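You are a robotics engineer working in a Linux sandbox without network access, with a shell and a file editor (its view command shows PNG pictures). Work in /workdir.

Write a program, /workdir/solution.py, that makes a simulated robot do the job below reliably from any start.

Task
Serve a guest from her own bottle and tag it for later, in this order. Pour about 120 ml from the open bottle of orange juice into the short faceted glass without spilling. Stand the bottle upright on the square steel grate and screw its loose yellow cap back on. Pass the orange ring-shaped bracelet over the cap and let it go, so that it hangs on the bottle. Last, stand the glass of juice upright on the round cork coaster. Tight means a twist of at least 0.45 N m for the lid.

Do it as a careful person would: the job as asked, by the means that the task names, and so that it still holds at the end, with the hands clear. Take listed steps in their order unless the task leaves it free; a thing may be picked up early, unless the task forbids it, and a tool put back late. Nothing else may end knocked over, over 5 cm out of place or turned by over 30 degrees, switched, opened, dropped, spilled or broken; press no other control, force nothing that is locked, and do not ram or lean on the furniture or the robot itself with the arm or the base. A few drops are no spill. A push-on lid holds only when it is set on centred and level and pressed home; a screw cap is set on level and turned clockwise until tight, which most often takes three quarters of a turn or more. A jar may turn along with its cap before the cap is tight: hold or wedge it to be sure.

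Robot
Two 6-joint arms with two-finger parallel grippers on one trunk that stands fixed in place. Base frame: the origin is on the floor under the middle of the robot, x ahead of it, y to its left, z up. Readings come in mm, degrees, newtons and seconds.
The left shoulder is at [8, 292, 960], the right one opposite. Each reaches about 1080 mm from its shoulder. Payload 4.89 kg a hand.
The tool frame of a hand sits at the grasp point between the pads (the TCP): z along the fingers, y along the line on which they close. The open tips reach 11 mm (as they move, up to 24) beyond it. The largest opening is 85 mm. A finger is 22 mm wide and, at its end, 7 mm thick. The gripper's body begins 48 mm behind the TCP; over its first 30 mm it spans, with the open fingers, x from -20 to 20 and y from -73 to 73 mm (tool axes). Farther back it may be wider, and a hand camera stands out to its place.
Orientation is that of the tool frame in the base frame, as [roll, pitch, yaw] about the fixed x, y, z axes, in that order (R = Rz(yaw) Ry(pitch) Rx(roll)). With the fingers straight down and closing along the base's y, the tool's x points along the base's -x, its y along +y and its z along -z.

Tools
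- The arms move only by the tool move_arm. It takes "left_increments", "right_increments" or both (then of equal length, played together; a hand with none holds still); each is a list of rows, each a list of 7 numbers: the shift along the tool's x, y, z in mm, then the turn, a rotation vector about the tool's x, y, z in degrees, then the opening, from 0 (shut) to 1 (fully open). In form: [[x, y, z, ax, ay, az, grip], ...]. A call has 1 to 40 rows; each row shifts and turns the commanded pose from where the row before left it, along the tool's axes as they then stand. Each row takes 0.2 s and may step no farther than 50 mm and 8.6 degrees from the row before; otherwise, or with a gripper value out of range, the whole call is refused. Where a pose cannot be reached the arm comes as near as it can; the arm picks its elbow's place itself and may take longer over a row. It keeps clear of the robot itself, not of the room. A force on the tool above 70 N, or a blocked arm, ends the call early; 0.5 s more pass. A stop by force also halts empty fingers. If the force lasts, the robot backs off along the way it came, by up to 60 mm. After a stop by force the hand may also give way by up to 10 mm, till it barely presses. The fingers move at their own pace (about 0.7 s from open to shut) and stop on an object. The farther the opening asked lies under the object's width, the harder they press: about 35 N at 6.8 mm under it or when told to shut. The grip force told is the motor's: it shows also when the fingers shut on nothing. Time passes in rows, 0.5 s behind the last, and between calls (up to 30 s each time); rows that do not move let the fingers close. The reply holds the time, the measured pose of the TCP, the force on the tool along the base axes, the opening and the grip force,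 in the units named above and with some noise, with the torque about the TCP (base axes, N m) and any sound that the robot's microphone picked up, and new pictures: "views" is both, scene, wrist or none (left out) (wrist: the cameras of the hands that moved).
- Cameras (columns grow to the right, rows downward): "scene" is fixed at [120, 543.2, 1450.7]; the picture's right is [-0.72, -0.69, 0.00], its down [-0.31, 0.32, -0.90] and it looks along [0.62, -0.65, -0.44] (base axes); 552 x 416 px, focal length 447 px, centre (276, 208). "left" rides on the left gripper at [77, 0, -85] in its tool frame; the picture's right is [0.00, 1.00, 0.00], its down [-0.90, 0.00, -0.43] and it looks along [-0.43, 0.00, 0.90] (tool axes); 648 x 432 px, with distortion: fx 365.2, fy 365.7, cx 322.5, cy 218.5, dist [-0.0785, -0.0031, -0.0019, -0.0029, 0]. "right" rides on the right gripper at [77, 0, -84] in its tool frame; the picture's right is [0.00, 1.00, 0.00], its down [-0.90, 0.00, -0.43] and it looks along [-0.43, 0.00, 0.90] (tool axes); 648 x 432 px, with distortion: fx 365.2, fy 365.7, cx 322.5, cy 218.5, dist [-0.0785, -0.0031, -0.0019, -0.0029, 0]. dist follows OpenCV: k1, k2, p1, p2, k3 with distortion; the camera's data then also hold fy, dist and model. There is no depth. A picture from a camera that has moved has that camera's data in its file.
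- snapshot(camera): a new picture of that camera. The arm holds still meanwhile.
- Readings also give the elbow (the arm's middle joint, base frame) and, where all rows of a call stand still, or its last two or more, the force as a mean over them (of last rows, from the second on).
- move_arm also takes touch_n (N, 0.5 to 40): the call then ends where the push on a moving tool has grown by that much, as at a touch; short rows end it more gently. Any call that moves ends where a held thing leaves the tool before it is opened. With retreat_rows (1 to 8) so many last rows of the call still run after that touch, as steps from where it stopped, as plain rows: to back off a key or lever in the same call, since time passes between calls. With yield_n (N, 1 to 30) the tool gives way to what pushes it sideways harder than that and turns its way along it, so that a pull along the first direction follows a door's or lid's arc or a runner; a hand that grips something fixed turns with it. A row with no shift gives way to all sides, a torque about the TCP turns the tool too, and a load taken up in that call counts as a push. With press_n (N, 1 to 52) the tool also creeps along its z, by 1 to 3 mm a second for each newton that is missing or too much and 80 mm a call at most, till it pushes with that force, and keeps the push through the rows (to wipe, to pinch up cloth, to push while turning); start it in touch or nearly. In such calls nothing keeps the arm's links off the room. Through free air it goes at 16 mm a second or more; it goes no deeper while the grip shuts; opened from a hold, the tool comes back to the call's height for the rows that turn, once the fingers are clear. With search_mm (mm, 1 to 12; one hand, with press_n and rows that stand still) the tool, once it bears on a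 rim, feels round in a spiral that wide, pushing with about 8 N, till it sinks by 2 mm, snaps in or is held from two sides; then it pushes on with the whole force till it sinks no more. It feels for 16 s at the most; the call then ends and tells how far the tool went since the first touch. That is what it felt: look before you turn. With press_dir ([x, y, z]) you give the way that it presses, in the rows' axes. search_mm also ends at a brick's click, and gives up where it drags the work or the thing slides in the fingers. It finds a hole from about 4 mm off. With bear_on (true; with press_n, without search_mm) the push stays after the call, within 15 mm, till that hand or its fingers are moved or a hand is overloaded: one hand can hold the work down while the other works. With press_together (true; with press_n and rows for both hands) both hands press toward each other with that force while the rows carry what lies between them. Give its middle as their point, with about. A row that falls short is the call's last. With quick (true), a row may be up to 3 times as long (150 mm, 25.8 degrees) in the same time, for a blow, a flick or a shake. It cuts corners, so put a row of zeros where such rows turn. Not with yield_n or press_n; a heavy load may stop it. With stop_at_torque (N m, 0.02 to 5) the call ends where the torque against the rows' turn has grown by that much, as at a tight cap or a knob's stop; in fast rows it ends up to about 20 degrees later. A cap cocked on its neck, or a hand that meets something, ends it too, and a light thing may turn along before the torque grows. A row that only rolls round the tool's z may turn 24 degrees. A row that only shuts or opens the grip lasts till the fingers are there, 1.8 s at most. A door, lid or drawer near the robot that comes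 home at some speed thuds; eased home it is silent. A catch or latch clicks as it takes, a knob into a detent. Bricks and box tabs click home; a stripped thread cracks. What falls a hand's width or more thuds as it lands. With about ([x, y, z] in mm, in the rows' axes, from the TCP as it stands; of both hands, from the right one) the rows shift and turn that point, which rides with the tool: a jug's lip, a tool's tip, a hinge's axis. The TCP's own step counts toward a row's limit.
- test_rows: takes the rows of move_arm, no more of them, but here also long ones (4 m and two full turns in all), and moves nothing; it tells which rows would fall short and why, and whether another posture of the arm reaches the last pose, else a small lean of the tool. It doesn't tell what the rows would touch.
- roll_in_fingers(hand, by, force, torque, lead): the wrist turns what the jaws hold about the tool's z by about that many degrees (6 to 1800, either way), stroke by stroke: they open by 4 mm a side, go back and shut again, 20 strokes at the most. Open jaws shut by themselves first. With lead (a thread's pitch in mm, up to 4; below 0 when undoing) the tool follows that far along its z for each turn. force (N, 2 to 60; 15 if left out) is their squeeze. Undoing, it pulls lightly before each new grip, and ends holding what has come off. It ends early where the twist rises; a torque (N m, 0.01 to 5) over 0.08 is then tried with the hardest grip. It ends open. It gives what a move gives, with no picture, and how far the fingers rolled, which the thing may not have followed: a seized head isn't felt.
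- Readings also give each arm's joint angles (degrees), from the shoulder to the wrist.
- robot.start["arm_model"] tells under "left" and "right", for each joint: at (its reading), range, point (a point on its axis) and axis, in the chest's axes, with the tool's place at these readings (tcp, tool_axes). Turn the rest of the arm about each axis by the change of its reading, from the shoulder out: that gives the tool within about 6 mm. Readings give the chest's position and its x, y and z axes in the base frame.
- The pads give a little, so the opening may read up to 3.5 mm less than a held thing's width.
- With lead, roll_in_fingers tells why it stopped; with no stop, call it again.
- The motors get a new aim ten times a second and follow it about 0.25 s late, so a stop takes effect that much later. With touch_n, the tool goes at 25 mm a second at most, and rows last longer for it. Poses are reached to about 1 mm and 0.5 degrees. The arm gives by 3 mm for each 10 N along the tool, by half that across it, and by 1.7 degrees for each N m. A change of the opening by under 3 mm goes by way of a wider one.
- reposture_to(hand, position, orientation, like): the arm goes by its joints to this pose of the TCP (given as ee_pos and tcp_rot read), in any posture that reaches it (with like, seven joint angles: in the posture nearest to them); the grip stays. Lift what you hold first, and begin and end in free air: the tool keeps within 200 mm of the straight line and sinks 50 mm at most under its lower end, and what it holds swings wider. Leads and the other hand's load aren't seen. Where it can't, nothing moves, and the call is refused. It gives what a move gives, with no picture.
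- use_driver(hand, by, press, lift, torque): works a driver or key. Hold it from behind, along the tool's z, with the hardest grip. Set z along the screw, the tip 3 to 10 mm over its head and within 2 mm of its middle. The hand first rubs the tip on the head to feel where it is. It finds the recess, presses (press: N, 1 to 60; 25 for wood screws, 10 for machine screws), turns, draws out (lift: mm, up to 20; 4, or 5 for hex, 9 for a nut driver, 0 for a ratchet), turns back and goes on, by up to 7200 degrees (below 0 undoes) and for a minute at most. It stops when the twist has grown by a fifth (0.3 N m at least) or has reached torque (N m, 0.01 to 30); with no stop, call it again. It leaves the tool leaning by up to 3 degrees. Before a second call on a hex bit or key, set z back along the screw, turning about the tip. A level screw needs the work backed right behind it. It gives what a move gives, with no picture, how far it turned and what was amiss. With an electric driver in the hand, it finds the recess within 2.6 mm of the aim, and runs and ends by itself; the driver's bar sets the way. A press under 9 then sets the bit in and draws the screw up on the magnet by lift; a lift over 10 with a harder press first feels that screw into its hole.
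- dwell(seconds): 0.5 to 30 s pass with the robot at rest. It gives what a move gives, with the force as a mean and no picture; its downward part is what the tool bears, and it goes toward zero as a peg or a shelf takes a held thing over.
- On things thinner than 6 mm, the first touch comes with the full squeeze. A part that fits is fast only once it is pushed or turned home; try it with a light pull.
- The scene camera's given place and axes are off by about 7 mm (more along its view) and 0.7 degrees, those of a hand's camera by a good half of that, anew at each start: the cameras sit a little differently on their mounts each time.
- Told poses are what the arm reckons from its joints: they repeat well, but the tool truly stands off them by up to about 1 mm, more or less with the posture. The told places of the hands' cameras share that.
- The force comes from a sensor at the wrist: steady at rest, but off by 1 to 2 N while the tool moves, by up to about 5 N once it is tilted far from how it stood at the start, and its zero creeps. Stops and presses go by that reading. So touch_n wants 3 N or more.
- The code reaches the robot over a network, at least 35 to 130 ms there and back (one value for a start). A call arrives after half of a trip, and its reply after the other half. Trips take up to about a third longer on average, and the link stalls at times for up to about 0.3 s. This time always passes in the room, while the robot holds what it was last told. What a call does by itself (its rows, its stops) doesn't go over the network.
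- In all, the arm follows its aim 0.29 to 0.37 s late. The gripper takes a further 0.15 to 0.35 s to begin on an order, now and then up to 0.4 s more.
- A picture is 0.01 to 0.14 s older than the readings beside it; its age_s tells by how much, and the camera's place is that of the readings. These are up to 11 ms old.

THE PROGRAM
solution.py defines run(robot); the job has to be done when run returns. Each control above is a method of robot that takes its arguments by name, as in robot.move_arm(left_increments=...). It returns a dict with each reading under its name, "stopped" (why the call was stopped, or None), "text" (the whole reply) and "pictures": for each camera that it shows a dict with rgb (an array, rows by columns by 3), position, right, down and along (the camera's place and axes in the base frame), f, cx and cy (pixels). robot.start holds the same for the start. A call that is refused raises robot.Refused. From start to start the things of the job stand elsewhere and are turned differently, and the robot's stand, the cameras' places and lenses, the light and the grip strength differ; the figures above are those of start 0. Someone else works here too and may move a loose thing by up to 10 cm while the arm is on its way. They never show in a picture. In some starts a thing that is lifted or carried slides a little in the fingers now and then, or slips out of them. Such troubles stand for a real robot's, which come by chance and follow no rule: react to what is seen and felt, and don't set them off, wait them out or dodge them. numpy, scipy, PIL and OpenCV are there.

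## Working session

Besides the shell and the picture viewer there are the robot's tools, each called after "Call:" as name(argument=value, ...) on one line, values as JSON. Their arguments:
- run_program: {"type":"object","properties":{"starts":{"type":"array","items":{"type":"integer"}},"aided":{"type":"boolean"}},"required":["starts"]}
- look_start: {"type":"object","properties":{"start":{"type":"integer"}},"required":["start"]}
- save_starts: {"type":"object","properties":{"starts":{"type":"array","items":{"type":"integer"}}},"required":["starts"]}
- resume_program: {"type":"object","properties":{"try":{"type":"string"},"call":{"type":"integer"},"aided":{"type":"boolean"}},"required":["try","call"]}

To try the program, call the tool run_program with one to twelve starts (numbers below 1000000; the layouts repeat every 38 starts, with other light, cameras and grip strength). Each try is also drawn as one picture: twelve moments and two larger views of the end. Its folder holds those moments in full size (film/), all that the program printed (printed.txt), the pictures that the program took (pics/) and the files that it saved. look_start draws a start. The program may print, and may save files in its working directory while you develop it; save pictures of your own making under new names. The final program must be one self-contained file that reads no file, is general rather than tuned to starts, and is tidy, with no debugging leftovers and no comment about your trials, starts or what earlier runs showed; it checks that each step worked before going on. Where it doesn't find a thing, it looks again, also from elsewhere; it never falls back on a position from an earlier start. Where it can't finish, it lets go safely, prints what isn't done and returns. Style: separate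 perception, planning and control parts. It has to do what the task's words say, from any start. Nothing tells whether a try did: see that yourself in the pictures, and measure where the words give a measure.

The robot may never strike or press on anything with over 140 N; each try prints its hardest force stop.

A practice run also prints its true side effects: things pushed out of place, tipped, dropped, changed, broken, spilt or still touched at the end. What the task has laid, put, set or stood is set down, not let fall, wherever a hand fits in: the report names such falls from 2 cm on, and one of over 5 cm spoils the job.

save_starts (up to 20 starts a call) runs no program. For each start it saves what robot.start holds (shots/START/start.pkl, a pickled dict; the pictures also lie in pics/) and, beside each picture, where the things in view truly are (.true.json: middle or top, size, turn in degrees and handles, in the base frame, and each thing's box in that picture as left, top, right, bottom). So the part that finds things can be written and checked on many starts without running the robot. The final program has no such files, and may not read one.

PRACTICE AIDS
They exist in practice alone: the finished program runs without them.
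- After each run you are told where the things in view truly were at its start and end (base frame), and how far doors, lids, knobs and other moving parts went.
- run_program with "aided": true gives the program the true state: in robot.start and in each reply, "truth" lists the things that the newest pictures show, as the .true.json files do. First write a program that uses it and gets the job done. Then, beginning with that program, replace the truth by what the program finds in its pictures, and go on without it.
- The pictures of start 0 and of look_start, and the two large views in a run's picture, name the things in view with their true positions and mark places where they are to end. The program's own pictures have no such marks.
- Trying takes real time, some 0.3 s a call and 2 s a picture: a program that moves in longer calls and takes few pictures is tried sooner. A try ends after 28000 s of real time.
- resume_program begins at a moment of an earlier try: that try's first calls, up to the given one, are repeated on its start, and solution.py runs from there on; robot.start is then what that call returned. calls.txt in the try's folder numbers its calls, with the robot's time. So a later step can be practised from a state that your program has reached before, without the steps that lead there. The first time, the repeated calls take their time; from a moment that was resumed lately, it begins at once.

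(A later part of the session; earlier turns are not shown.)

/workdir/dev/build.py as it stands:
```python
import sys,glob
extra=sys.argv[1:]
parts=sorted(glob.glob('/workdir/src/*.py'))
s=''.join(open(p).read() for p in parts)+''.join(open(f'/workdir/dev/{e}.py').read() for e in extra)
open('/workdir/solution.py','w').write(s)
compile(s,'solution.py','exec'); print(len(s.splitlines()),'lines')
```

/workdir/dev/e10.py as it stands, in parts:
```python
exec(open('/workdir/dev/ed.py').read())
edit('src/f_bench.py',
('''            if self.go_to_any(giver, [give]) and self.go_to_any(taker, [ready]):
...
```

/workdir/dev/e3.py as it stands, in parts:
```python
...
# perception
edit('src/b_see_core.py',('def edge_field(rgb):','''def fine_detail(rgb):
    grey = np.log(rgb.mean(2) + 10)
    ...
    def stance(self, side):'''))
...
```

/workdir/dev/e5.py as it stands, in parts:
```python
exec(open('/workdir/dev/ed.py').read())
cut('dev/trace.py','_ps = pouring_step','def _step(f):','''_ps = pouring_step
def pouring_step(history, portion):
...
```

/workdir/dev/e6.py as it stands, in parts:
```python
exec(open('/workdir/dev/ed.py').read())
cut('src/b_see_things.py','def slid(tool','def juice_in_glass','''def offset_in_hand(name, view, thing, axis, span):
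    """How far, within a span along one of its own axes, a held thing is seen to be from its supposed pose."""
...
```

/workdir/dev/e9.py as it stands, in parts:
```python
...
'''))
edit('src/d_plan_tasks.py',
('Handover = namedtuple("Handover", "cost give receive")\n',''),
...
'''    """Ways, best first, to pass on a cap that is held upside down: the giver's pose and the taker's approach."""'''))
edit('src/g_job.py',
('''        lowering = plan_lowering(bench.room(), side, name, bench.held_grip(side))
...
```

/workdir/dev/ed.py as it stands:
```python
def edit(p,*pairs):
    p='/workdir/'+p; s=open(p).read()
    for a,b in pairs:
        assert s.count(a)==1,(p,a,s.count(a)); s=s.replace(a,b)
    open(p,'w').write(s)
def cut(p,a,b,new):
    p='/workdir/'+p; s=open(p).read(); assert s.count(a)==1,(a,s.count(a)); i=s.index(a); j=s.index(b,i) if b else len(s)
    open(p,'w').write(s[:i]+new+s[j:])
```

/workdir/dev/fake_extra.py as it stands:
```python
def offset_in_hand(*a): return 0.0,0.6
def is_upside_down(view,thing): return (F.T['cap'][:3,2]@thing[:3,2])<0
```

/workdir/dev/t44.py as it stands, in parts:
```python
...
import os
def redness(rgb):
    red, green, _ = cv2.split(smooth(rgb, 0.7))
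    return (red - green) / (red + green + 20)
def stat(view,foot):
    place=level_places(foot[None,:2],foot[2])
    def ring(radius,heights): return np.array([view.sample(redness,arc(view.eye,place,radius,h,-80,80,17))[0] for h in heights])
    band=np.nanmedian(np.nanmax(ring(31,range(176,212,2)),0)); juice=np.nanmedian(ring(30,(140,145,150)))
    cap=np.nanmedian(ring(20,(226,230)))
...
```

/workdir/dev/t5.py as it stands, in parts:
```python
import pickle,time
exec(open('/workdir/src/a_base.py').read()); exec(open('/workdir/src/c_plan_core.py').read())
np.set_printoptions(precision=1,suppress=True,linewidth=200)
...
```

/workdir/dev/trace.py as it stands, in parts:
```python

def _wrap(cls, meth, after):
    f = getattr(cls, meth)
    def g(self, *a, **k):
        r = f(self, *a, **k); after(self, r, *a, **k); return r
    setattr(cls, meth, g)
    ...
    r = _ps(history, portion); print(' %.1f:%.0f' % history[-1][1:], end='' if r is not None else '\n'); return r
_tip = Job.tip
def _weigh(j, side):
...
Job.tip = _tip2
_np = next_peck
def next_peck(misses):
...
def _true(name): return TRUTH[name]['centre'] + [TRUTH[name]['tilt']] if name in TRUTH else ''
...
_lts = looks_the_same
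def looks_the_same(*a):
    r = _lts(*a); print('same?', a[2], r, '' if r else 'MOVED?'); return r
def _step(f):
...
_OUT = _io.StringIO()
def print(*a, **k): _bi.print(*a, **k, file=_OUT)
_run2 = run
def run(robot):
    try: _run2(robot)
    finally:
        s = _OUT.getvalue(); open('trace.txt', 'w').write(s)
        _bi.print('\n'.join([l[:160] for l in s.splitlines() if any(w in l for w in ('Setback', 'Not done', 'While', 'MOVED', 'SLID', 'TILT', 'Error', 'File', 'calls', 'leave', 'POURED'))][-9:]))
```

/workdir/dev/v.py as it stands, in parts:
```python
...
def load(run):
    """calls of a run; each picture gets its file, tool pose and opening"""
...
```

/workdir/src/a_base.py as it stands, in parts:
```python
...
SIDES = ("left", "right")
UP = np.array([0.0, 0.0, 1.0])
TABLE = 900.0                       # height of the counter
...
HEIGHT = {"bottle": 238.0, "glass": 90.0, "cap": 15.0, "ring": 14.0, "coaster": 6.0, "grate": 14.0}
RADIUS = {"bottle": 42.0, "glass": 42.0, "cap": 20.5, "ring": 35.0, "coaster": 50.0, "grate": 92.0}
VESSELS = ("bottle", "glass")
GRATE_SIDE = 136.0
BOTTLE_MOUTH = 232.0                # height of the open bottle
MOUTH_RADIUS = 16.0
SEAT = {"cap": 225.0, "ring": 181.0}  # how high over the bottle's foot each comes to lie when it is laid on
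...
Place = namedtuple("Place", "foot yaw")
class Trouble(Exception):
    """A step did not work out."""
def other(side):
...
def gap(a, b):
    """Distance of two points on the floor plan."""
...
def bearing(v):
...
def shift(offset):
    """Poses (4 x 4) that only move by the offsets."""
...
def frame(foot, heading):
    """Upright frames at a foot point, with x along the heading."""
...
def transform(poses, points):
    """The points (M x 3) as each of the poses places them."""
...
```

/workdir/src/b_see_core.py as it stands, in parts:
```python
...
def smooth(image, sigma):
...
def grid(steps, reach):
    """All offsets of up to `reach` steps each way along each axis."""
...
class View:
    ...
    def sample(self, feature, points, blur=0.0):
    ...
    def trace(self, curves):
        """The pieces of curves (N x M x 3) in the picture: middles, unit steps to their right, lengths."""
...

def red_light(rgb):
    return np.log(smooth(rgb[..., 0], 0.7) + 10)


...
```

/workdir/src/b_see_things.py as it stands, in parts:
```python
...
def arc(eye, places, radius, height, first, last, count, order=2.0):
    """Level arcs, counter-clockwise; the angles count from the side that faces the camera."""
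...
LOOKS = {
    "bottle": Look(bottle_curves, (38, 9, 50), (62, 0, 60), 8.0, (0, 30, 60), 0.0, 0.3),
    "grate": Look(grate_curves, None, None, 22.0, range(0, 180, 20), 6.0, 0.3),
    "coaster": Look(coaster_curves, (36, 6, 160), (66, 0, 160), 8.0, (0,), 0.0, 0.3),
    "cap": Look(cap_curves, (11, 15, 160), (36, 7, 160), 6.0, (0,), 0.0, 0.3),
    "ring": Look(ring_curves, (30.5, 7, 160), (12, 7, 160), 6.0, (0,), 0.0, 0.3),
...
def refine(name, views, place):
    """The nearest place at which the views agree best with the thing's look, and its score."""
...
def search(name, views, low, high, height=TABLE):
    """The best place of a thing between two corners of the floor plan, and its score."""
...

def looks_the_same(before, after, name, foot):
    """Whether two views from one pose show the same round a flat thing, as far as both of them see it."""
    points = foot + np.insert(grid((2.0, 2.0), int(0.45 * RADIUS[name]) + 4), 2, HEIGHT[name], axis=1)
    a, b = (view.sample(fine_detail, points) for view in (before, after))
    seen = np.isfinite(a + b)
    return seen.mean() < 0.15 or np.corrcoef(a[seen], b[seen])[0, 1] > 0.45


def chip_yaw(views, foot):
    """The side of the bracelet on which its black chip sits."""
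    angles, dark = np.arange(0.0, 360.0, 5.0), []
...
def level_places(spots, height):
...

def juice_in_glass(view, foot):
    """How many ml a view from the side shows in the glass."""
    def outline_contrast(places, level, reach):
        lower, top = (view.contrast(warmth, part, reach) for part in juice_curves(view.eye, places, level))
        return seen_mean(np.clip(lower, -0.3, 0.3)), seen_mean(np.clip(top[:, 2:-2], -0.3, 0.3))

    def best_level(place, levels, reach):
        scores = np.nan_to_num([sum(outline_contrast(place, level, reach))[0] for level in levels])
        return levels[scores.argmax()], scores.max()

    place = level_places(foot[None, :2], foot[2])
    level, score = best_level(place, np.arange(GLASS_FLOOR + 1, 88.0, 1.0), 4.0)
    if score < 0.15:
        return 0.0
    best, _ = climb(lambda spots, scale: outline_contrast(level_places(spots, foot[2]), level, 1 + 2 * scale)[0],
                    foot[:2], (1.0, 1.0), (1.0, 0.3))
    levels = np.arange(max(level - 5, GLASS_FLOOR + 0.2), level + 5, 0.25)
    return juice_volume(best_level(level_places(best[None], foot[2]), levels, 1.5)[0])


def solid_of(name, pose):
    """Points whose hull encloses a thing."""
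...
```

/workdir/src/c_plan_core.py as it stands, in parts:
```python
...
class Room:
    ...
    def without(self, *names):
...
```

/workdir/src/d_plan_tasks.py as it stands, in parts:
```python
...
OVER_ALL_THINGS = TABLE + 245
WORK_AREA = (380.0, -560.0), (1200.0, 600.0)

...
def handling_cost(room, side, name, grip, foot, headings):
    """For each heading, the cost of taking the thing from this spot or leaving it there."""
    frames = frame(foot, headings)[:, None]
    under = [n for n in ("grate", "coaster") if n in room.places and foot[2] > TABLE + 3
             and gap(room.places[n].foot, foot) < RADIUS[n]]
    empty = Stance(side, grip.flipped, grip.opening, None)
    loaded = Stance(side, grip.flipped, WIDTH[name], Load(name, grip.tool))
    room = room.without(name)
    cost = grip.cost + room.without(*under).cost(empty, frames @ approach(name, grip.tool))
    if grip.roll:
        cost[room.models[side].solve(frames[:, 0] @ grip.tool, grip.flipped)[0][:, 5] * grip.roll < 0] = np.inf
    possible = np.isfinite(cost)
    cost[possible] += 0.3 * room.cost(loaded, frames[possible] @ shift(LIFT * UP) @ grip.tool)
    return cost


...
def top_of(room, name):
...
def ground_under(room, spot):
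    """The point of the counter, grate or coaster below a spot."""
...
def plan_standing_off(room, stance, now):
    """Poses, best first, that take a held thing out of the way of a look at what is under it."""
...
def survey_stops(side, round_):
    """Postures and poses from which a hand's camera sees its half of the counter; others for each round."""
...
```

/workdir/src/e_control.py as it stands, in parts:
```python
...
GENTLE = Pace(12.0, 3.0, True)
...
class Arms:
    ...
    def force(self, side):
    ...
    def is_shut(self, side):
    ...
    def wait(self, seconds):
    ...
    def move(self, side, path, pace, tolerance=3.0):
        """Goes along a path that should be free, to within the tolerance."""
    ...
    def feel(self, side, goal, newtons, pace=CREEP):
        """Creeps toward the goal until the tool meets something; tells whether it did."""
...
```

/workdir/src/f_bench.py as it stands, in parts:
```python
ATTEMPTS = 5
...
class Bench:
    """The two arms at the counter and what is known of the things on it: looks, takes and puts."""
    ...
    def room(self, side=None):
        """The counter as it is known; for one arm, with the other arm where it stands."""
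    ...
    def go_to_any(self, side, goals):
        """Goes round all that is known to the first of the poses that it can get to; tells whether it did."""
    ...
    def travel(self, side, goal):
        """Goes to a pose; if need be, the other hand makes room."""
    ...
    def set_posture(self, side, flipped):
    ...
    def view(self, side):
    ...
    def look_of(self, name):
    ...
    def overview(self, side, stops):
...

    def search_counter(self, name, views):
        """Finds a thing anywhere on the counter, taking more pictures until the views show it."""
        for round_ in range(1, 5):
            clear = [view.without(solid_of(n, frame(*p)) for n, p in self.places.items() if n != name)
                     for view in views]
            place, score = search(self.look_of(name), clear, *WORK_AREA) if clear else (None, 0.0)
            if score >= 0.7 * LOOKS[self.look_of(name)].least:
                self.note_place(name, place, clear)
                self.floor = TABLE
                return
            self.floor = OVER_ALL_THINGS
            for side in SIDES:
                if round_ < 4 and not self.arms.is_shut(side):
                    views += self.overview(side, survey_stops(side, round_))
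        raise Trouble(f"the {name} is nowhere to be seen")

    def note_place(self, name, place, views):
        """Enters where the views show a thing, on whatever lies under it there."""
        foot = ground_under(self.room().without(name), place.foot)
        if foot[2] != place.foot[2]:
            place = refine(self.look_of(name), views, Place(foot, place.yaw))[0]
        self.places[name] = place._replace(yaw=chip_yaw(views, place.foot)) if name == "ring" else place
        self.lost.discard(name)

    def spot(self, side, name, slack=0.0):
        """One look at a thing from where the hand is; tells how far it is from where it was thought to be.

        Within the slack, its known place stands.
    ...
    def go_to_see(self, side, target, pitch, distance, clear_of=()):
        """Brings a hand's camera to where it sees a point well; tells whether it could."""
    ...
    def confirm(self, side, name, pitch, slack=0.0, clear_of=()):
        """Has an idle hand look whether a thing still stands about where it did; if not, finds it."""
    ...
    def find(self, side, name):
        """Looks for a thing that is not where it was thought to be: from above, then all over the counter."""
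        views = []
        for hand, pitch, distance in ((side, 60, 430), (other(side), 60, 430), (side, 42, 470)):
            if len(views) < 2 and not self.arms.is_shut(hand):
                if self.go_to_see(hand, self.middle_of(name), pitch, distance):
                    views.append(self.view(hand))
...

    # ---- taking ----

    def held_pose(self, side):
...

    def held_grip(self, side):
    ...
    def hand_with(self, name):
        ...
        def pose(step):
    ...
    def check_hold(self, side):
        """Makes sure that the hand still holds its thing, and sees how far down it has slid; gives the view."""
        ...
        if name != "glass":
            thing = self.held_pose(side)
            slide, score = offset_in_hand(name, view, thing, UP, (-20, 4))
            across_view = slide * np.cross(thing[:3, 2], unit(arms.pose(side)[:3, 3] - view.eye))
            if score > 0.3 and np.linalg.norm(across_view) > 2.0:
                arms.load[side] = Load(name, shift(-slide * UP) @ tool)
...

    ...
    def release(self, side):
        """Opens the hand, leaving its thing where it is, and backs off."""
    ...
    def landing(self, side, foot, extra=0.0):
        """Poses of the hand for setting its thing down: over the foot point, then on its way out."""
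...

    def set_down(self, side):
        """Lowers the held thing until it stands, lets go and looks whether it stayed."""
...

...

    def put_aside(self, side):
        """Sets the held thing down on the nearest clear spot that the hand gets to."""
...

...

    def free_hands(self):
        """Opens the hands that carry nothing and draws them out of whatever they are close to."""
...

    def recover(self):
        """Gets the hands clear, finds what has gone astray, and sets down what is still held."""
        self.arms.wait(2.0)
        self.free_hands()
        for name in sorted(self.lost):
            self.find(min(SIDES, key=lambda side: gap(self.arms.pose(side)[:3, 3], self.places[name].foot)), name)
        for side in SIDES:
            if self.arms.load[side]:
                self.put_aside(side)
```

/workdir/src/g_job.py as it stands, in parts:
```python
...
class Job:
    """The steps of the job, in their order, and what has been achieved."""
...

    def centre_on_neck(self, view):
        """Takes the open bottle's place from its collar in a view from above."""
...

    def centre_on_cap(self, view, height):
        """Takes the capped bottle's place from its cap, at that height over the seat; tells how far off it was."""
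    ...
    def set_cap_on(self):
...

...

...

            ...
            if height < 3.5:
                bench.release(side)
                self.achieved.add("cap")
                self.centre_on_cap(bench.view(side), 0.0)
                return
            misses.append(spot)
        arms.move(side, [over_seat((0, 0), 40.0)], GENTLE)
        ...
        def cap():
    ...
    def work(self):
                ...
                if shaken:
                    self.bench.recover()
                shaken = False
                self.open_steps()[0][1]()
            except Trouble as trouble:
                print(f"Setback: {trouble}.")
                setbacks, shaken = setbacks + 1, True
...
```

```bash
cd /workdir; cat > dev/e11.py <<'EOF'
exec(open('/workdir/dev/ed.py').read())
edit('src/b_see_core.py',
('''def red_light(rgb):''','''def redness(rgb):
    """Higher on the bracelet than on the juice, and on the juice than on the cap."""
    red, green, _ = cv2.split(smooth(rgb, 0.7))
    return (red - green) / (red + green + 20)


def red_light(rgb):'''))
edit('src/b_see_things.py',
('''def juice_in_glass(view, foot):''','''def is_upside_down(view, cap):
    """Whether the cap, at that pose if it were upright, shows its hollow side in place of its evenly lit top."""
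    spots = grid((1.0, 1.0), 16)
    spots = spots[np.linalg.norm(spots, axis=1) < 16.5]
    light = view.sample(red_light, transform(cap, np.insert(spots, 2, HEIGHT["cap"], axis=1)), 1.0)
    (x, y), light = spots[np.isfinite(light)].T, light[np.isfinite(light)]
    shading = np.column_stack([x ** 0, x, y, x * x, x * y, y * y])
    return np.std(light - shading @ np.linalg.lstsq(shading, light, rcond=None)[0]) > 0.085


def lies_on_bottle(name, view, foot):
    """Whether a view from above shows the cap on the neck, or the bracelet round it."""
    if name == "cap":
        place, score = refine(name, [view], Place(foot + SEAT[name] * UP, 0.0))
        return score > 0.45 and gap(place.foot, foot) < 6

    def hoops(heights):
        places = level_places(foot[None, :2], foot[2])
        arcs = np.vstack([arc(view.eye, places, 30.5, height, -80, 80, 17) for height in heights])
        return np.median(np.nan_to_num(view.sample(redness, arcs)).max(0))

    return hoops(range(176, 212, 2)) > max(hoops((140, 145, 150)), 0.2) + 0.06


def juice_in_glass(view, foot):'''))
edit('src/f_bench.py',
('''            place, score = search(self.look_of(name), clear, *WORK_AREA) if clear else (None, 0.0)
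''','''            place, score = max((search(self.look_of(name), clear, *area) for area in self.areas_of(name) if clear),
                               key=lambda found: found[1], default=(None, 0.0))
'''),
('''    def note_place(self''','''    def areas_of(self, name):
        """Where a thing may be: on the counter or, if it has fallen, on the grate or the coaster."""
        bases = [(n, p.foot) for n, p in self.places.items() if n in ("grate", "coaster") and name in self.lost]
        return [WORK_AREA] + [(foot[:2] - RADIUS[n], foot[:2] + RADIUS[n], TABLE + HEIGHT[n]) for n, foot in bases]

    def note_place(self'''),
('''    # ---- taking ----
''','''    def is_on_bottle(self, side, name):
        """Has an idle hand look whether the cap or the bracelet lies on the bottle."""
        foot = self.places["bottle"].foot
        self.set_posture(side, False)
        return (self.go_to_see(side, foot + SEAT[name] * UP, 60.0, 230.0)
                and lies_on_bottle(name, self.view(side), foot))

    def nearest_hand(self, name):
        return min(SIDES, key=lambda side: gap(self.arms.pose(side)[:3, 3], self.places[name].foot))

    # ---- taking ----
'''))
cut('src/f_bench.py','    def set_down(self, side):','    def put_aside(self, side):','''    def lower(self, side):
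        """Lowers the held thing; tells whether it came to stand on what should be under it."""
        foot = self.held_pose(side)[:3, 3]
        drop = foot[2] - ground_under(self.room(), foot)[2]
        return self.arms.feel(side, shift(-(drop + 10) * UP) @ self.arms.pose(side), 4.0)

    def let_stand(self, side):
        """Lets go of a thing that stands, and looks whether it stayed."""
        name, thing = self.arms.load[side].name, self.held_pose(side)
        self.places[name] = Place(ground_under(self.room(), thing[:3, 3]), bearing(thing[:3, 0]))
        self.release(side)
        if not np.isfinite(self.spot(side, name, slack=6.0)):
            self.find(side, name)

    def put_at(self, side, foot):
        self.travel(side, self.landing(side, foot)[0])
        self.check_hold(side)
        if not self.lower(side):
            raise Trouble(f"the {self.arms.load[side].name} met nothing to stand on")
        self.let_stand(side)

    def put_on(self, side, base, extra=0.0):
        """Sets the held thing on the grate or coaster, which the other hand keeps an eye on."""
        watcher, doubted = other(side), False

        def base_has_stayed():
            return doubted or looks_the_same(before, self.view(watcher), base, self.places[base].foot)

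        for _ in range(ATTEMPTS):
            if gap(self.held_pose(side)[:3, 3], self.places[base].foot) < RADIUS[base] + 20:
                self.go_to_any(side, plan_standing_off(self.room(side), self.arms.stance(side), self.arms.pose(side)))
            ways = self.landing(side, top_of(self.room(), base), extra)
            if not self.confirm(watcher, base, 55.0, 15.0, ways):
                doubted = False
                continue
            before = self.latest[watcher]
            self.travel(side, ways[0])
            self.check_hold(side)
            if base_has_stayed():
                if self.lower(side) and base_has_stayed():
                    return self.let_stand(side)
                self.arms.move(side, ways[:1], GENTLE)
            doubted = True
        raise Trouble(f"the {base} does not stay in one place")

''')
cut('src/f_bench.py','    def recover(self):',None,'''    def recover(self):
        """Gets the hands clear, finds what has gone astray, and sets down what is still held.

        Gives the names of the things that have come to lie on the bottle.
        """
        self.arms.wait(2.0)
        self.free_hands()
        on_bottle = set()
        for name in sorted(self.lost):
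            side, over_bottle = self.nearest_hand(name), gap(self.places[name].foot, self.places["bottle"].foot) < 90
            if name in SEAT and over_bottle and self.is_on_bottle(side, name):
                on_bottle.add(name)
                self.lost.remove(name)
                del self.places[name]
            else:
                self.find(side, name)
        for side in SIDES:
            if self.arms.load[side]:
                self.put_aside(side)
        return on_bottle
''')
edit('src/g_job.py',
('''                    self.bench.recover()
''','''                    self.achieved |= self.bench.recover()
'''),
('''            except Trouble as trouble:
                print(f"Setback''','''            except Exception as trouble:
                print(f"Setback'''),
('''                except Trouble as trouble:
                    print(f"While''','''                except Exception as trouble:
                    print(f"While'''),
('''        bench.release(side)
        self.achieved.add("ring")
        bench.view(side)
''','''        self.leave_on_bottle(side, "ring")
'''),
('''                bench.release(side)
                self.achieved.add("cap")
                self.centre_on_cap(bench.view(side), 0.0)
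                return
''','''                return self.leave_on_bottle(side, "cap")
'''),
('''    def centre_on_neck(self, view):''','''    def leave_on_bottle(self, side, name):
        """Lets go of the cap or the bracelet and looks whether it stays on the bottle."""
        bench, foot = self.bench, self.bench.places["bottle"].foot
        bench.release(side)
        if not lies_on_bottle(name, bench.view(side), foot):
            bench.note_fall(name, frame(foot, 0.0))
            raise Trouble(f"the {name} is not to be seen on the bottle")
        self.achieved.add(name)

    def centre_on_neck(self, view):'''))
edit('src/f_bench.py',
('''                thing = self.held_pose(side)
                self.places[load.name] = Place(ground_under(self.room(), thing[:3, 3]), bearing(thing[:3, 0]))
                self.lost.add(load.name)
''','''                self.note_fall(load.name, self.held_pose(side))
'''),
('''    def free_hands(self):''','''    def note_fall(self, name, pose):
        """Enters a thing as lost, somewhere below the pose that it last had."""
        self.places[name] = Place(ground_under(self.room(), pose[:3, 3]), bearing(pose[:3, 0]))
        self.lost.add(name)

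    def free_hands(self):'''))
edit('src/d_plan_tasks.py',('WORK_AREA = (380.0, -560.0), (1200.0, 600.0)','WORK_AREA = (380.0, -560.0), (1200.0, 600.0)'))
EOF
python dev/e11.py; cat >> dev/fake_extra.py <<'EOF'
def lies_on_bottle(name,view,foot): return name in F.on
EOF
python - <<'EOF'
import pickle,glob,collections,re
c=collections.Counter()
for f in glob.glob('/workdir/runs/01[0-4]*/log.pkl'):
    for e in pickle.load(open(f,'rb')):
        if 'r' in e:
            for k in e['r']:
                if 'sound' in k or 'micro' in k or 'heard' in k: c[(f.split('/')[-2],k,str(e['r'][k])[:60],tuple(e['tags'][-6:-3]))]+=1
for k,v in c.items(): print(k,v)
EOF
```

```text
('013_start31', 'heard', 'thud', ('turn_cap_over', 'go_to_any', 'move')) 1
('013_start31', 'heard', 'thud, thud', ('turn_cap_over', 'go_to_any', 'move')) 1
('010_start10', 'heard', 'thud', ('park', 'travel', 'move')) 1
('014_start27', 'heard', 'thud', ('travel', 'go_to_any', 'move')) 1
```

```bash
cd /workdir; cat > dev/e12.py <<'EOF'
exec(open('/workdir/dev/ed.py').read())
cut('src/f_bench.py','    def search_counter(self','    def note_place(self','''    def search_counter(self, name, views):
        """Finds a thing anywhere on the counter, taking more pictures until the views show it."""
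        bases = [None] + [n for n in BASES if n in self.places and name in self.lost]
        for round_ in range(1, 5):
            if views:
                score, place, clear = max((self.search_on(base, name, views) for base in bases), key=lambda r: r[0])
                if score >= 0.7 * LOOKS[self.look_of(name)].least:
                    self.note_place(name, place, clear)
                    self.floor = TABLE
                    return
            self.floor = OVER_ALL_THINGS
            for side in SIDES:
                if round_ < 4 and not self.arms.is_shut(side):
                    views += self.overview(side, survey_stops(side, round_))
        raise Trouble(f"the {name} is nowhere to be seen")

    def search_on(self, base, name, views):
        """The score and place of a thing on a base or the bare counter, and the views with other things left out."""
        solids = [solid_of(n, frame(*p)) for n, p in self.places.items() if n not in (name, base)]
        clear, area = [view.without(solids) for view in views], WORK_AREA
        if base:
            x, y, z = top_of(self.room(), base)
            area = (x - RADIUS[base], y - RADIUS[base]), (x + RADIUS[base], y + RADIUS[base]), z
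        place, score = search(self.look_of(name), clear, *area)
        return score, place, clear

''')
edit('src/a_base.py',('VESSELS = ("bottle", "glass")\n','VESSELS = ("bottle", "glass")\nBASES = ("grate", "coaster")\n'))
edit('src/d_plan_tasks.py',('''    under = [n for n in ("grate", "coaster") if n in room.places and foot[2] > TABLE + 3
             and gap(room.places[n].foot, foot) < RADIUS[n]]''','''    under = [n for n in BASES if n in room.places and foot[2] > TABLE + 3 and gap(room.places[n].foot, foot) < RADIUS[n]]'''))
edit('dev/trace.py',
('''def print(*a, **k): _bi.print(*a, **k, file=_OUT)''','''def print(*a, **k):
    _bi.print(*a, **k, file=_OUT)
    if _sys.exc_info()[0] not in (None, Trouble): _bi.print(_tb.format_exc()[-900:], file=_OUT)'''),
('''def looks_the_same(*a):
    r = _lts(*a); print('same?', a[2], r, '' if r else 'MOVED?'); return r''','''def looks_the_same(before, after, name, foot):
    points = foot + np.insert(grid((2.0, 2.0), int(0.45 * RADIUS[name]) + 4), 2, HEIGHT[name], axis=1)
    a, b = (view.sample(fine_detail, points) for view in (before, after)); seen = np.isfinite(a + b)
    r = _lts(before, after, name, foot); print('same?', name, r, 'seen %.2f corr %.2f' % (seen.mean(), np.corrcoef(a[seen], b[seen])[0, 1] if seen.sum() > 9 else 0), '' if r else 'MOVED?'); return r
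_lob = lies_on_bottle
def lies_on_bottle(name, view, foot):
    r = _lob(name, view, foot); p, s = refine(name, [view], Place(foot + SEAT[name] * UP, 0.0)); print('on bottle?', name, r, 'score %.2f off %.1f' % (s, gap(p.foot, foot))); return r
_iud = is_upside_down
def is_upside_down(view, cap):
    r = _iud(view, cap); print('upside down?', r, _true('cap')); return r'''))
cut('dev/trace.py','_tip = Job.tip','_np = next_peck','''def _weigh(arms, side):
    arms.wait(1.0); arms.wait(2.5); return arms.force(side)[2]
if WEIGH:
    _reach = Bench.reach
    def _reach2(b, name, grasp):
        r = _reach(b, name, grasp)
        if r is not None and name in VESSELS: b.w0 = _weigh(b.arms, grasp.side)
        return r
    Bench.reach = _reach2
    _take = Bench.take
    def _take2(b, name, plan):
        had = b.hand_with(name); side = _take(b, name, plan)
        if not had and name in VESSELS: print('WEIGHT lifted %s %.0f g, seen %.0f' % (name, (b.w0 - _weigh(b.arms, side)) / 9.81 * 1000, b.juice))
        return side
    Bench.take = _take2
    _lower = Bench.lower
    def _lower2(b, side):
        if b.arms.load[side].name in VESSELS: b.w0 = _weigh(b.arms, side)
        return _lower(b, side)
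    Bench.lower = _lower2
    _ls = Bench.let_stand
    def _ls2(b, side):
        name = b.arms.load[side].name; _ls(b, side)
        if name in VESSELS: print('WEIGHT stood %s %.0f g, seen %.0f' % (name, (_weigh(b.arms, side) - b.w0) / 9.81 * 1000, b.juice))
    Bench.let_stand = _ls2
''')
edit('dev/trace.py',("def _wrap(cls","WEIGH = True\ndef _wrap(cls"),("'POURED'","'WEIGHT'"))
EOF
python dev/e12.py; (python dev/fake.py 2 1 1 $(seq 0 18) > dev/f0.txt & python dev/fake.py 2 1 1 $(seq 19 37) > dev/f1.txt; wait); cat dev/f0.txt dev/f1.txt | sed 's/Setback: //g; s/the \(left\|right\) arm was the held thing left the tool/LEFT/g' | cut -c1-250
```

```text
0 ok ml 121 t 328 calls 134 cpu 7 ['push cap', 'drop ring'] ['LEFT.']
1 ok ml 121 t 376 calls 159 cpu 8 ['push cap'] 
2 ok ml 121 t 306 calls 124 cpu 6 ['push ring'] 
3 ok ml 121 t 444 calls 165 cpu 9 ['push glass', 'drop cap', 'upside'] ['the bottle cannot be tipped over the glass.', 'LEFT.']
4 ok ml 121 t 435 calls 174 cpu 8 ['drop cap', 'upside', 'push coaster'] ['LEFT.', 'the cap cannot be brought over the bottle.']
5 ok ml 121 t 332 calls 130 cpu 6 ['push coaster'] 
6 ok ml 121 t 321 calls 127 cpu 6 ['push glass'] 
7 ok ml 121 t 355 calls 141 cpu 7 ['push glass'] 
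8 ok ml 121 t 319 calls 131 cpu 7 ['push ring'] 
9 ok ml 121 t 328 calls 131 cpu 9 ['push glass'] 
10 ok ml 121 t 306 calls 122 cpu 7  
11 ok ml 121 t 323 calls 127 cpu 7 ['push glass'] 
12 ok ml 121 t 347 calls 140 cpu 7 ['drop ring'] ['LEFT.']
13 ok ml 121 t 306 calls 124 cpu 6 ['push glass'] 
14 ok ml 121 t 329 calls 134 cpu 8 ['push ring', 'drop ring'] ['LEFT.']
15 ok ml 121 t 317 calls 128 cpu 7 ['push glass'] 
16 ok ml 121 t 423 calls 168 cpu 9 ['push glass', 'drop cap', 'upside'] ['LEFT.', 'the cap cannot be brought over the bottle.']
17 ok ml 121 t 367 calls 146 cpu 9 ['drop ring'] ['LEFT.']
18 ok ml 121 t 313 calls 129 cpu 6 ['push glass'] 
19 ok ml 121 t 384 calls 149 cpu 8 ['push cap', 'drop cap', 'upside'] ['LEFT.']
20 ok ml 121 t 372 calls 146 cpu 8 ['push coaster', 'drop cap', 'upside'] ['LEFT.']
21 ok ml 121 t 368 calls 147 cpu 8 ['drop cap'] ['LEFT.']
22 ok ml 121 t 438 calls 165 cpu 10 ['push bottle', 'drop cap', 'upside'] ['LEFT.', 'the cap cannot be brought over the bottle.']
23 ok ml 121 t 337 calls 137 cpu 8 ['push glass', 'drop cap'] ['LEFT.']
24 ok ml 121 t 369 calls 145 cpu 9 ['drop cap', 'upside'] ['LEFT.']
25 ok ml 121 t 352 calls 143 cpu 7 ['push glass', 'drop ring'] ['LEFT.']
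26 ok ml 121 t 301 calls 122 cpu 6 ['push glass'] 
27 ok ml 121 t 318 calls 129 cpu 7  
28 ok ml 121 t 339 calls 135 cpu 9 ['drop ring'] ['LEFT.']
29 ok ml 121 t 381 calls 148 cpu 7 ['push cap', 'drop ring'] ['LEFT.']
30 ok ml 121 t 327 calls 131 cpu 7 ['push coaster'] 
31 ok ml 121 t 299 calls 121 cpu 6 ['push coaster'] 
32 ok ml 121 t 320 calls 132 cpu 7 ['drop ring'] ['LEFT.']
33 ok ml 121 t 366 calls 147 cpu 8 ['push glass', 'drop ring'] ['the bottle cannot be tipped over the glass.', 'LEFT.']
34 ok ml 121 t 320 calls 131 cpu 7 ['push cap'] 
35 ok ml 121 t 345 calls 140 cpu 7 ['drop cap'] ['LEFT.']
36 ok ml 121 t 316 calls 125 cpu 6 ['push glass'] 
37 ok ml 121 t 336 calls 138 cpu 7 ['push coaster', 'drop ring'] ['LEFT.']
```

```bash
cd /workdir; python dev/build.py spy trace
```

```text
2310 lines
```

Call:
run_program(starts=[38,39,43,45,51,52,57,72], aided=true)

```text
start 38: the program ran to its end; ended at 382 s after 250 calls; force stops 0; side effects: none; picture: runs/015_start38/film.png
truly, at the start (base frame, mm): orange juice bottle middle [968.0, -76.0, 1016.0], turned -92.0 degrees; faceted glass middle [988.0, 198.0, 945.0], turned 94.0 degrees; drip tray grate middle [633.0, 40.0, 907.0], turned 83.0 degrees; guest bracelet middle [738.0, -346.0, 907.0], turned -23.0 degrees; coaster middle [839.0, 301.0, 903.0], turned -9.0 degrees
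truly, at the end (base frame, mm): orange juice bottle middle [640.0, 37.0, 1030.0], turned -121.0 degrees; faceted glass middle [838.0, 300.0, 951.0], turned 78.0 degrees; drip tray grate middle [633.0, 40.0, 907.0], turned 83.0 degrees; guest bracelet middle [640.0, 37.0, 1102.0], turned 11.0 degrees; coaster middle [839.0, 301.0, 903.0], turned -9.0 degrees; lid middle [640.0, 37.0, 1143.0], turned 18.0 degrees
WEIGHT lifted bottle 786 g, seen 0
WEIGHT stood bottle 661 g, seen 116
WEIGHT lifted glass 391 g, seen 116
 344 #228 spot r coaster off inf err [-1.2 -0.2] MOVED?
WEIGHT stood glass 332 g, seen 116
 372 #244 ===== leave juice 116
calls 251 pics 98 wall 1553 cpu 22 sim 382.0

start 39: the program ran to its end; ended at 443 s after 270 calls; force stops 0; side effects: none; picture: runs/015_start39/film.png
truly, at the start (base frame, mm): orange juice bottle middle [1062.0, -203.0, 1016.0], turned 101.0 degrees; faceted glass middle [1079.0, 174.0, 945.0], turned 65.0 degrees; drip tray grate middle [903.0, -29.0, 907.0], turned -121.0 degrees; guest bracelet middle [712.0, -306.0, 907.0], turned 109.0 degrees; coaster middle [884.0, 335.0, 903.0], turned 168.0 degrees
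truly, at the end (base frame, mm): orange juice bottle middle [899.0, -32.0, 1030.0], turned 94.0 degrees; faceted glass middle [759.0, 120.0, 945.0], turned 65.0 degrees; drip tray grate middle [903.0, -29.0, 907.0], turned -121.0 degrees; guest bracelet middle [712.0, -306.0, 907.0], turned 109.0 degrees; coaster middle [884.0, 335.0, 903.0], turned 168.0 degrees
truly, parts that move: lane six cup carrier slides from 0 (shut) to 607 (open) mm: 0 at the start, 0 to 0 on the way, 0 at the end
 393 #242 hold cap true-believed [ 0.7  0.2 -0.2] tilt 4/0 SLID?
Setback: the cap does not go on.
 422 #261 ===== leave juice 118
 429 #265 hold cap true-believed [0.1 0.3 0.2] tilt 5/0 SLID?
Not done: set the cap on.
Not done: screw the cap tight.
Not done: hang the bracelet on the bottle.
Not done: stand the glass on the coaster.
calls 271 pics 92 wall 1498 cpu 22 sim 443.2

start 43: the program ran to its end; ended at 382 s after 227 calls; force stops 0; side effects: none; picture: runs/015_start43/film.png
truly, at the start (base frame, mm): orange juice bottle middle [970.0, -402.0, 1016.0], turned -17.0 degrees; faceted glass middle [971.0, -57.0, 945.0], turned -71.0 degrees; drip tray grate middle [654.0, -43.0, 907.0], turned 112.0 degrees; guest bracelet middle [1060.0, -245.0, 907.0], turned -93.0 degrees; coaster middle [681.0, 189.0, 903.0], turned 78.0 degrees
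truly, at the end (base frame, mm): orange juice bottle middle [653.0, -44.0, 1030.0], turned 26.0 degrees; faceted glass middle [677.0, 189.0, 951.0], turned -80.0 degrees; drip tray grate middle [654.0, -43.0, 907.0], turned 112.0 degrees; guest bracelet middle [648.0, -46.0, 1101.0], turned -92.0 degrees; coaster middle [681.0, 189.0, 903.0], turned 78.0 degrees; lid middle [653.0, -44.0, 1143.0], turned 26.0 degrees
WEIGHT lifted bottle 774 g, seen 0
WEIGHT stood bottle 646 g, seen 116
 290 #186 hold ring true-believed [-5.3 -2.8 -0.8] tilt 5/0 SLID?
WEIGHT lifted glass 379 g, seen 116
WEIGHT stood glass 311 g, seen 116
 370 #221 ===== leave juice 116
calls 228 pics 84 wall 1422 cpu 21 sim 382.1

start 45: the program ran to its end; ended at 423 s after 262 calls; force stops 0; side effects: none; picture: runs/015_start45/film.png
truly, at the start (base frame, mm): orange juice bottle middle [1004.0, -106.0, 1016.0], turned 160.0 degrees; faceted glass middle [1085.0, 275.0, 945.0], turned 15.0 degrees; drip tray grate middle [709.0, 137.0, 907.0], turned -90.0 degrees; guest bracelet middle [735.0, -238.0, 907.0], turned 159.0 degrees; coaster middle [607.0, 322.0, 903.0], turned -121.0 degrees
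truly, at the end (base frame, mm): orange juice bottle middle [712.0, 134.0, 1030.0], turned -145.0 degrees; faceted glass middle [608.0, 322.0, 951.0], turned 30.0 degrees; drip tray grate middle [709.0, 137.0, 907.0], turned -90.0 degrees; guest bracelet middle [712.0, 135.0, 1100.0], turned -174.0 degrees; coaster middle [607.0, 322.0, 903.0], turned -121.0 degrees; lid middle [712.0, 134.0, 1143.0], turned -23.0 degrees
truly, parts that move: lane six cup carrier slides from 0 (shut) to 607 (open) mm: 0 at the start, 0 to 0 on the way, 0 at the end
WEIGHT lifted glass 279 g, seen 0
WEIGHT stood glass 226 g, seen 0
WEIGHT lifted bottle 823 g, seen 0
WEIGHT stood bottle 650 g, seen 115
WEIGHT lifted glass 403 g, seen 115
WEIGHT stood glass 322 g, seen 115
 413 #256 ===== leave juice 115
calls 263 pics 93 wall 1455 cpu 23 sim 423.2

start 51: the program ran to its end; ended at 349 s after 224 calls; force stops 0; side effects: none; picture: runs/015_start51/film.png
truly, at the start (base frame, mm): orange juice bottle middle [833.0, -221.0, 1016.0], turned -111.0 degrees; faceted glass middle [939.0, 354.0, 945.0], turned 179.0 degrees; drip tray grate middle [623.0, 195.0, 907.0], turned -100.0 degrees; guest bracelet middle [594.0, -279.0, 907.0], turned 43.0 degrees; coaster middle [723.0, 347.0, 903.0], turned 9.0 degrees; lid middle [600.0, 19.0, 907.0], turned -90.0 degrees
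truly, at the end (base frame, mm): orange juice bottle middle [621.0, 195.0, 1030.0], turned -115.0 degrees; faceted glass middle [721.0, 348.0, 951.0], turned -177.0 degrees; drip tray grate middle [623.0, 195.0, 907.0], turned -100.0 degrees; guest bracelet middle [622.0, 195.0, 1101.0], turned 73.0 degrees; coaster middle [723.0, 347.0, 903.0], turned 9.0 degrees; lid middle [621.0, 195.0, 1143.0], turned 21.0 degrees
WEIGHT lifted bottle 777 g, seen 0
WEIGHT stood bottle 666 g, seen 115
WEIGHT lifted glass 357 g, seen 115
WEIGHT stood glass 316 g, seen 115
 339 #218 ===== leave juice 115
calls 225 pics 85 wall 1306 cpu 20 sim 348.6

start 52: the program ran to its end; ended at 358 s after 224 calls; force stops 0; side effects: none; picture: runs/015_start52/film.png
truly, at the start (base frame, mm): orange juice bottle middle [817.0, -134.0, 1016.0], turned -75.0 degrees; faceted glass middle [968.0, 207.0, 945.0], turned -9.0 degrees; drip tray grate middle [688.0, 20.0, 907.0], turned 169.0 degrees; guest bracelet middle [669.0, -296.0, 907.0], turned -72.0 degrees; coaster middle [811.0, 233.0, 903.0], turned 168.0 degrees; lid middle [621.0, -100.0, 907.0], turned -90.0 degrees
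truly, at the end (base frame, mm): orange juice bottle middle [681.0, 21.0, 1030.0], turned -117.0 degrees; faceted glass middle [808.0, 235.0, 951.0], turned 20.0 degrees; drip tray grate middle [688.0, 20.0, 907.0], turned 169.0 degrees; guest bracelet middle [678.0, 19.0, 1101.0], turned -48.0 degrees; coaster middle [811.0, 233.0, 903.0], turned 168.0 degrees; lid middle [681.0, 21.0, 1143.0], turned -2.0 degrees
 75.5:56 75.5:61 76.0:61 76.5:66 106 #82 hold bottle true-believed [-11.6  21.5  -5.7] tilt 77/77 SLID?
 77.0:77 77.5:85 77.5:94 77.5:96 110 #91 hold bottle true-believed [-11.9  22.   -5.5] tilt 77/77 SLID?
 77.5:105 77.5:109 77.5:109 77.5:111 115 #100 hold bottle true-believed [-11.4  21.7  -5.3] tilt 78/78 SLID?
 139 #116 hold bottle true-believed [ -3.6   0.9 -11.8] tilt 1/0 SLID?
WEIGHT stood bottle 663 g, seen 115
WEIGHT lifted glass 385 g, seen 115
WEIGHT stood glass 336 g, seen 115
 346 #218 ===== leave juice 115
calls 225 pics 86 wall 1414 cpu 20 sim 358.3

start 57: the program ran to its end; ended at 388 s after 233 calls; force stops 0; side effects: none; picture: runs/015_start57/film.png
truly, at the start (base frame, mm): orange juice bottle middle [1064.0, 148.0, 1016.0], turned -14.0 degrees; faceted glass middle [879.0, 307.0, 945.0], turned -139.0 degrees; drip tray grate middle [649.0, 224.0, 907.0], turned -150.0 degrees; guest bracelet middle [1041.0, -25.0, 907.0], turned -28.0 degrees; coaster middle [1014.0, 505.0, 903.0], turned 81.0 degrees
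truly, at the end (base frame, mm): orange juice bottle middle [645.0, 229.0, 1030.0], turned -22.0 degrees; faceted glass middle [1015.0, 507.0, 951.0], turned -115.0 degrees; drip tray grate middle [649.0, 224.0, 907.0], turned -150.0 degrees; guest bracelet middle [645.0, 226.0, 1101.0], turned 2.0 degrees; coaster middle [1014.0, 505.0, 903.0], turned 81.0 degrees; lid middle [645.0, 229.0, 1143.0], turned 133.0 degrees
truly, parts that move: lane six cup carrier slides from 0 (shut) to 607 (open) mm: 0 at the start, 0 to 0 on the way, 0 at the end
WEIGHT lifted bottle 842 g, seen 0
WEIGHT stood bottle 656 g, seen 112
WEIGHT lifted glass 416 g, seen 112
WEIGHT stood glass 220 g, seen 112
 376 #227 ===== leave juice 112
calls 234 pics 88 wall 1456 cpu 21 sim 388.1

start 72: the program ran to its end; ended at 378 s after 248 calls; force stops 0; side effects: none; picture: runs/015_start72/film.png
truly, at the start (base frame, mm): orange juice bottle middle [1053.0, -217.0, 1016.0], turned 7.0 degrees; faceted glass middle [835.0, 39.0, 945.0], turned 30.0 degrees; drip tray grate middle [680.0, -7.0, 907.0], turned -90.0 degrees; guest bracelet middle [873.0, -187.0, 907.0], turned 0.0 degrees; coaster middle [532.0, 150.0, 903.0], turned 26.0 degrees
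truly, at the end (base frame, mm): orange juice bottle middle [678.0, -3.0, 1030.0], turned 40.0 degrees; faceted glass middle [529.0, 150.0, 951.0], turned 60.0 degrees; drip tray grate middle [680.0, -7.0, 907.0], turned -90.0 degrees; guest bracelet middle [678.0, -6.0, 1102.0], turned -5.0 degrees; coaster middle [532.0, 150.0, 903.0], turned 26.0 degrees
WEIGHT lifted bottle 820 g, seen 0
WEIGHT stood bottle 666 g, seen 115
WEIGHT lifted glass 375 g, seen 115
WEIGHT stood glass 350 g, seen 115
 369 #242 ===== leave juice 115
calls 249 pics 91 wall 1446 cpu 21 sim 378.3
```

```bash
cd /workdir; grep -v "found\|^ [0-9.]*:[0-9]" runs/015_start39/trace.txt | sed -n '/set_cap_on/,$p' | cut -c1-140 | head -120
```

```text
 215 #145 ===== set_cap_on juice 118
 230 #150 spot r cap off 2.8 err [0.4 0.2] 
 233 #152 spot r cap off 0.4 err [ 0.2 -0.1] 
 238 #155 seized cap right dip 45 width 40.5 force 33.4
 240 #157 hold cap true-believed [-0.3 -0.3  0.4] tilt 0/0 
upside down? False [734.0, -50.0, 937.0, 0]
 246 #159 hold cap true-believed [-0.5 -0.2 -0. ] tilt 0/0 
 246 #159 collar err [ 5.9 -0.8] yaw -4
 248 #161 hold cap true-believed [-0.7 -0.5  0.3] tilt 0/0 
 248 #161 collar err [ 5.9 -1.7] yaw -4
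peck aim [0. 0.] after []
peck aim [ 0.8 -0.2] after [[-0.5  0.5]]
peck aim [-0.8 -0.5] after [[ 0.9 -0.8]]
peck aim [1.2 0.5] after [[-0.7 -0.4]]
peck aim [-2.   0.2] after [[1.  0.2]]
peck aim [2.2 0.2] after [[-1.8  0.3]]
peck aim [1.  1.2] after [[2.5 0.3]]
peck aim [-0.8 -1.2] after [[0.9 1.6]]
peck aim [-2.2 -0.8] after [[-0.9 -1.7]]
Setback: the cap does not go on.
 286 #184 hold cap true-believed [-0.7 -0.1 -0.1] tilt 0/0 
 291 #185 release cap at [-143.6   -6.  -238.7]
 295 #188 spot r cap off 0.3 err [1.  0.4] 
 295 #188 ===== set_cap_on juice 118
 295 #189 spot r cap off 0.3 err [0.7 0.1] 
 298 #191 spot r cap off 0.0 err [0.7 0.1] 
 303 #194 seized cap right dip 45 width 40.5 force 34.1
 305 #196 hold cap true-believed [-1.2  0.1  0.7] tilt 0/0 
upside down? False [791.0, -121.0, 937.0, 0]
 311 #198 hold cap true-believed [-0.8 -0.3  0.4] tilt 0/0 
Setback: the neck is not where it was.
 323 #204 hold cap true-believed [-1.1  0.2 -0.3] tilt 0/0 
 328 #205 release cap at [-137.5   -8.7 -239.1]
 332 #208 spot r cap off 0.8 err [0.5 0. ] 
 332 #208 ===== set_cap_on juice 118
 335 #210 spot r cap off 0.8 err [-0.3 -0.2] 
 338 #212 spot r cap off 0.7 err [ 0.4 -0.4] 
 343 #215 seized cap right dip 45 width 40.5 force 33.2
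 345 #217 hold cap true-believed [-0.2 -0.5  0.5] tilt 0/0 
upside down? False [790.0, -120.0, 938.0, 0]
 351 #219 hold cap true-believed [-0.9 -0.4  0. ] tilt 0/0 
Setback: the neck is not where it was.
 363 #225 hold cap true-believed [-1.  -0.7 -0.3] tilt 0/0 
 368 #226 release cap at [-139.1   -9.1 -238.4]
 372 #229 spot r cap off 0.5 err [0.9 0.8] 
 372 #229 ===== set_cap_on juice 118
 375 #231 spot r cap off 0.4 err [0.6 0.5] 
 378 #233 spot r cap off 0.4 err [0.9 0.2] 
 382 #236 seized cap right dip 45 width 40.5 force 33.7
 384 #238 hold cap true-believed [-0.9 -0.1  0.4] tilt 0/0 
upside down? False [790.0, -120.0, 937.0, 0]
 390 #240 hold cap true-believed [-0.2  0.8  0.7] tilt 5/0 SLID?
 390 #240 collar err [1.  0.9] yaw -3
 393 #242 hold cap true-believed [ 0.7  0.2 -0.2] tilt 4/0 SLID?
 393 #242 collar err [3.5 1.8] yaw -3
peck aim [0. 0.] after []
peck aim [1. 0.] after [[-0.4 -0. ]]
peck aim [-1.8  0. ] after [[ 1.2 -0.1]]
peck aim [0.2 1.2] after [[-1.3  0.1]]
peck aim [-0.2 -1. ] after [[-0.2  1.4]]
peck aim [1.2 0.8] after [[-0.3 -1.1]]
peck aim [-2.  -0.8] after [[1.  0.7]]
peck aim [ 1.2 -1. ] after [[-2.  -0.6]]
peck aim [2.2 0. ] after [[ 1.  -1.5]]
Setback: the cap does not go on.
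 422 #261 ===== leave juice 118
 429 #265 hold cap true-believed [0.1 0.3 0.2] tilt 5/0 SLID?
 434 #266 release cap at [-144.7   -8.8 -237.9]
 438 #269 spot r cap off 0.9 err [-0.8 -0.5] 
Not done: set the cap on.
Not done: screw the cap tight.
Not done: hang the bracelet on the bottle.
Not done: stand the glass on the coaster.
calls 271 pics 92 wall 1498 cpu 22 sim 443.2
```

```bash
cd /workdir; for s in 38 43 45 51 52 57 72; do echo "== $s"; grep "peck\|same?\|on bottle\|upside\|release [cr]" runs/015_start$s/trace.txt | cut -c1-100 | sed 's/  */ /g' | tr '\n' ';' | sed 's/upside down? False[^;]*;//; s/same? //g; s/on bottle? //g'; echo; done
```

```text
== 38
grate True seen 0.56 corr 0.66 ;grate True seen 0.47 corr 0.69 ;peck aim [0. 0.] after []; 211 #164 release cap at [-0.1 0.3 -0.7];cap True score 0.64 off 2.0; 306 #209 release ring at [ 0. -0.2 5.9];ring True score 0.22 off 3.2;coaster True seen 0.72 corr 0.92 ;coaster True seen 0.11 corr 0.53 ;
== 43
grate True seen 0.59 corr 0.80 ;grate True seen 0.48 corr 0.65 ;peck aim [0. 0.] after []; 188 #140 release cap at [ 0.3 0. -0.4];cap True score 0.64 off 1.2; 298 #189 release ring at [0.2 0. 3.8];ring True score 0.11 off 33.1;coaster True seen 0.32 corr 0.96 ;coaster True seen 0.16 corr 0.95 ;
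== 45
grate True seen 0.57 corr 0.63 ;grate True seen 0.45 corr 0.69 ;peck aim [0. 0.] after []; 230 #172 release cap at [ 0. -0.3 -0.7];cap True score 0.60 off 2.4; 339 #222 release ring at [-0.7 0.3 5.1];ring True score 0.27 off 2.2;coaster True seen 0.28 corr 0.92 ;coaster True seen 0.13 corr 0.70 ;
== 51
grate True seen 0.51 corr 0.93 ;grate True seen 0.41 corr 0.95 ;peck aim [0. 0.] after []; 188 #144 release cap at [-0.2 0. -0.6];cap True score 0.64 off 2.6; 277 #187 release ring at [0.4 0.5 1.7];ring True score 0.11 off 2.2;coaster True seen 0.15 corr 0.50 ;coaster True seen 0.06 corr 0.72 ;
== 52
grate True seen 0.54 corr 0.93 ;grate True seen 0.53 corr 0.93 ;peck aim [0. 0.] after []; 191 #144 release cap at [-0.5 0.2 -0.7];cap True score 0.64 off 3.3; 286 #188 release ring at [ 1.7 -0.6 1.3];ring True score 0.14 off 1.7;coaster True seen 0.41 corr 0.89 ;coaster True seen 0.16 corr 0.81 ;
== 57
grate True seen 0.55 corr 0.70 ;grate True seen 0.45 corr 0.77 ;peck aim [0. 0.] after []; 204 #148 release cap at [ 0. 0.3 -0.2];cap True score 0.66 off 2.9; 308 #195 release ring at [-0.6 -0.5 0.5];ring True score 0.07 off 28.9;coaster True seen 0.66 corr 0.87 ;coaster True seen 0.07 corr 0.87 ;
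== 72
grate True seen 0.56 corr 0.71 ;grate True seen 0.44 corr 0.75 ;peck aim [0. 0.] after [];peck aim [ 1.2 -0.2] after [[-0.1 0.4]];peck aim [-1. -0.5] after [[ 0.9 -0.2]]; 190 #157 release cap at [-1. -0.4 -0.2];cap True score 0.66 off 2.3; 300 #208 release ring at [ 0.7 -0. 0.9];ring True score 0.25 off 1.8;coaster True seen 0.29 corr 0.97 ;coaster True seen 0.15 corr 0.93 ;
```

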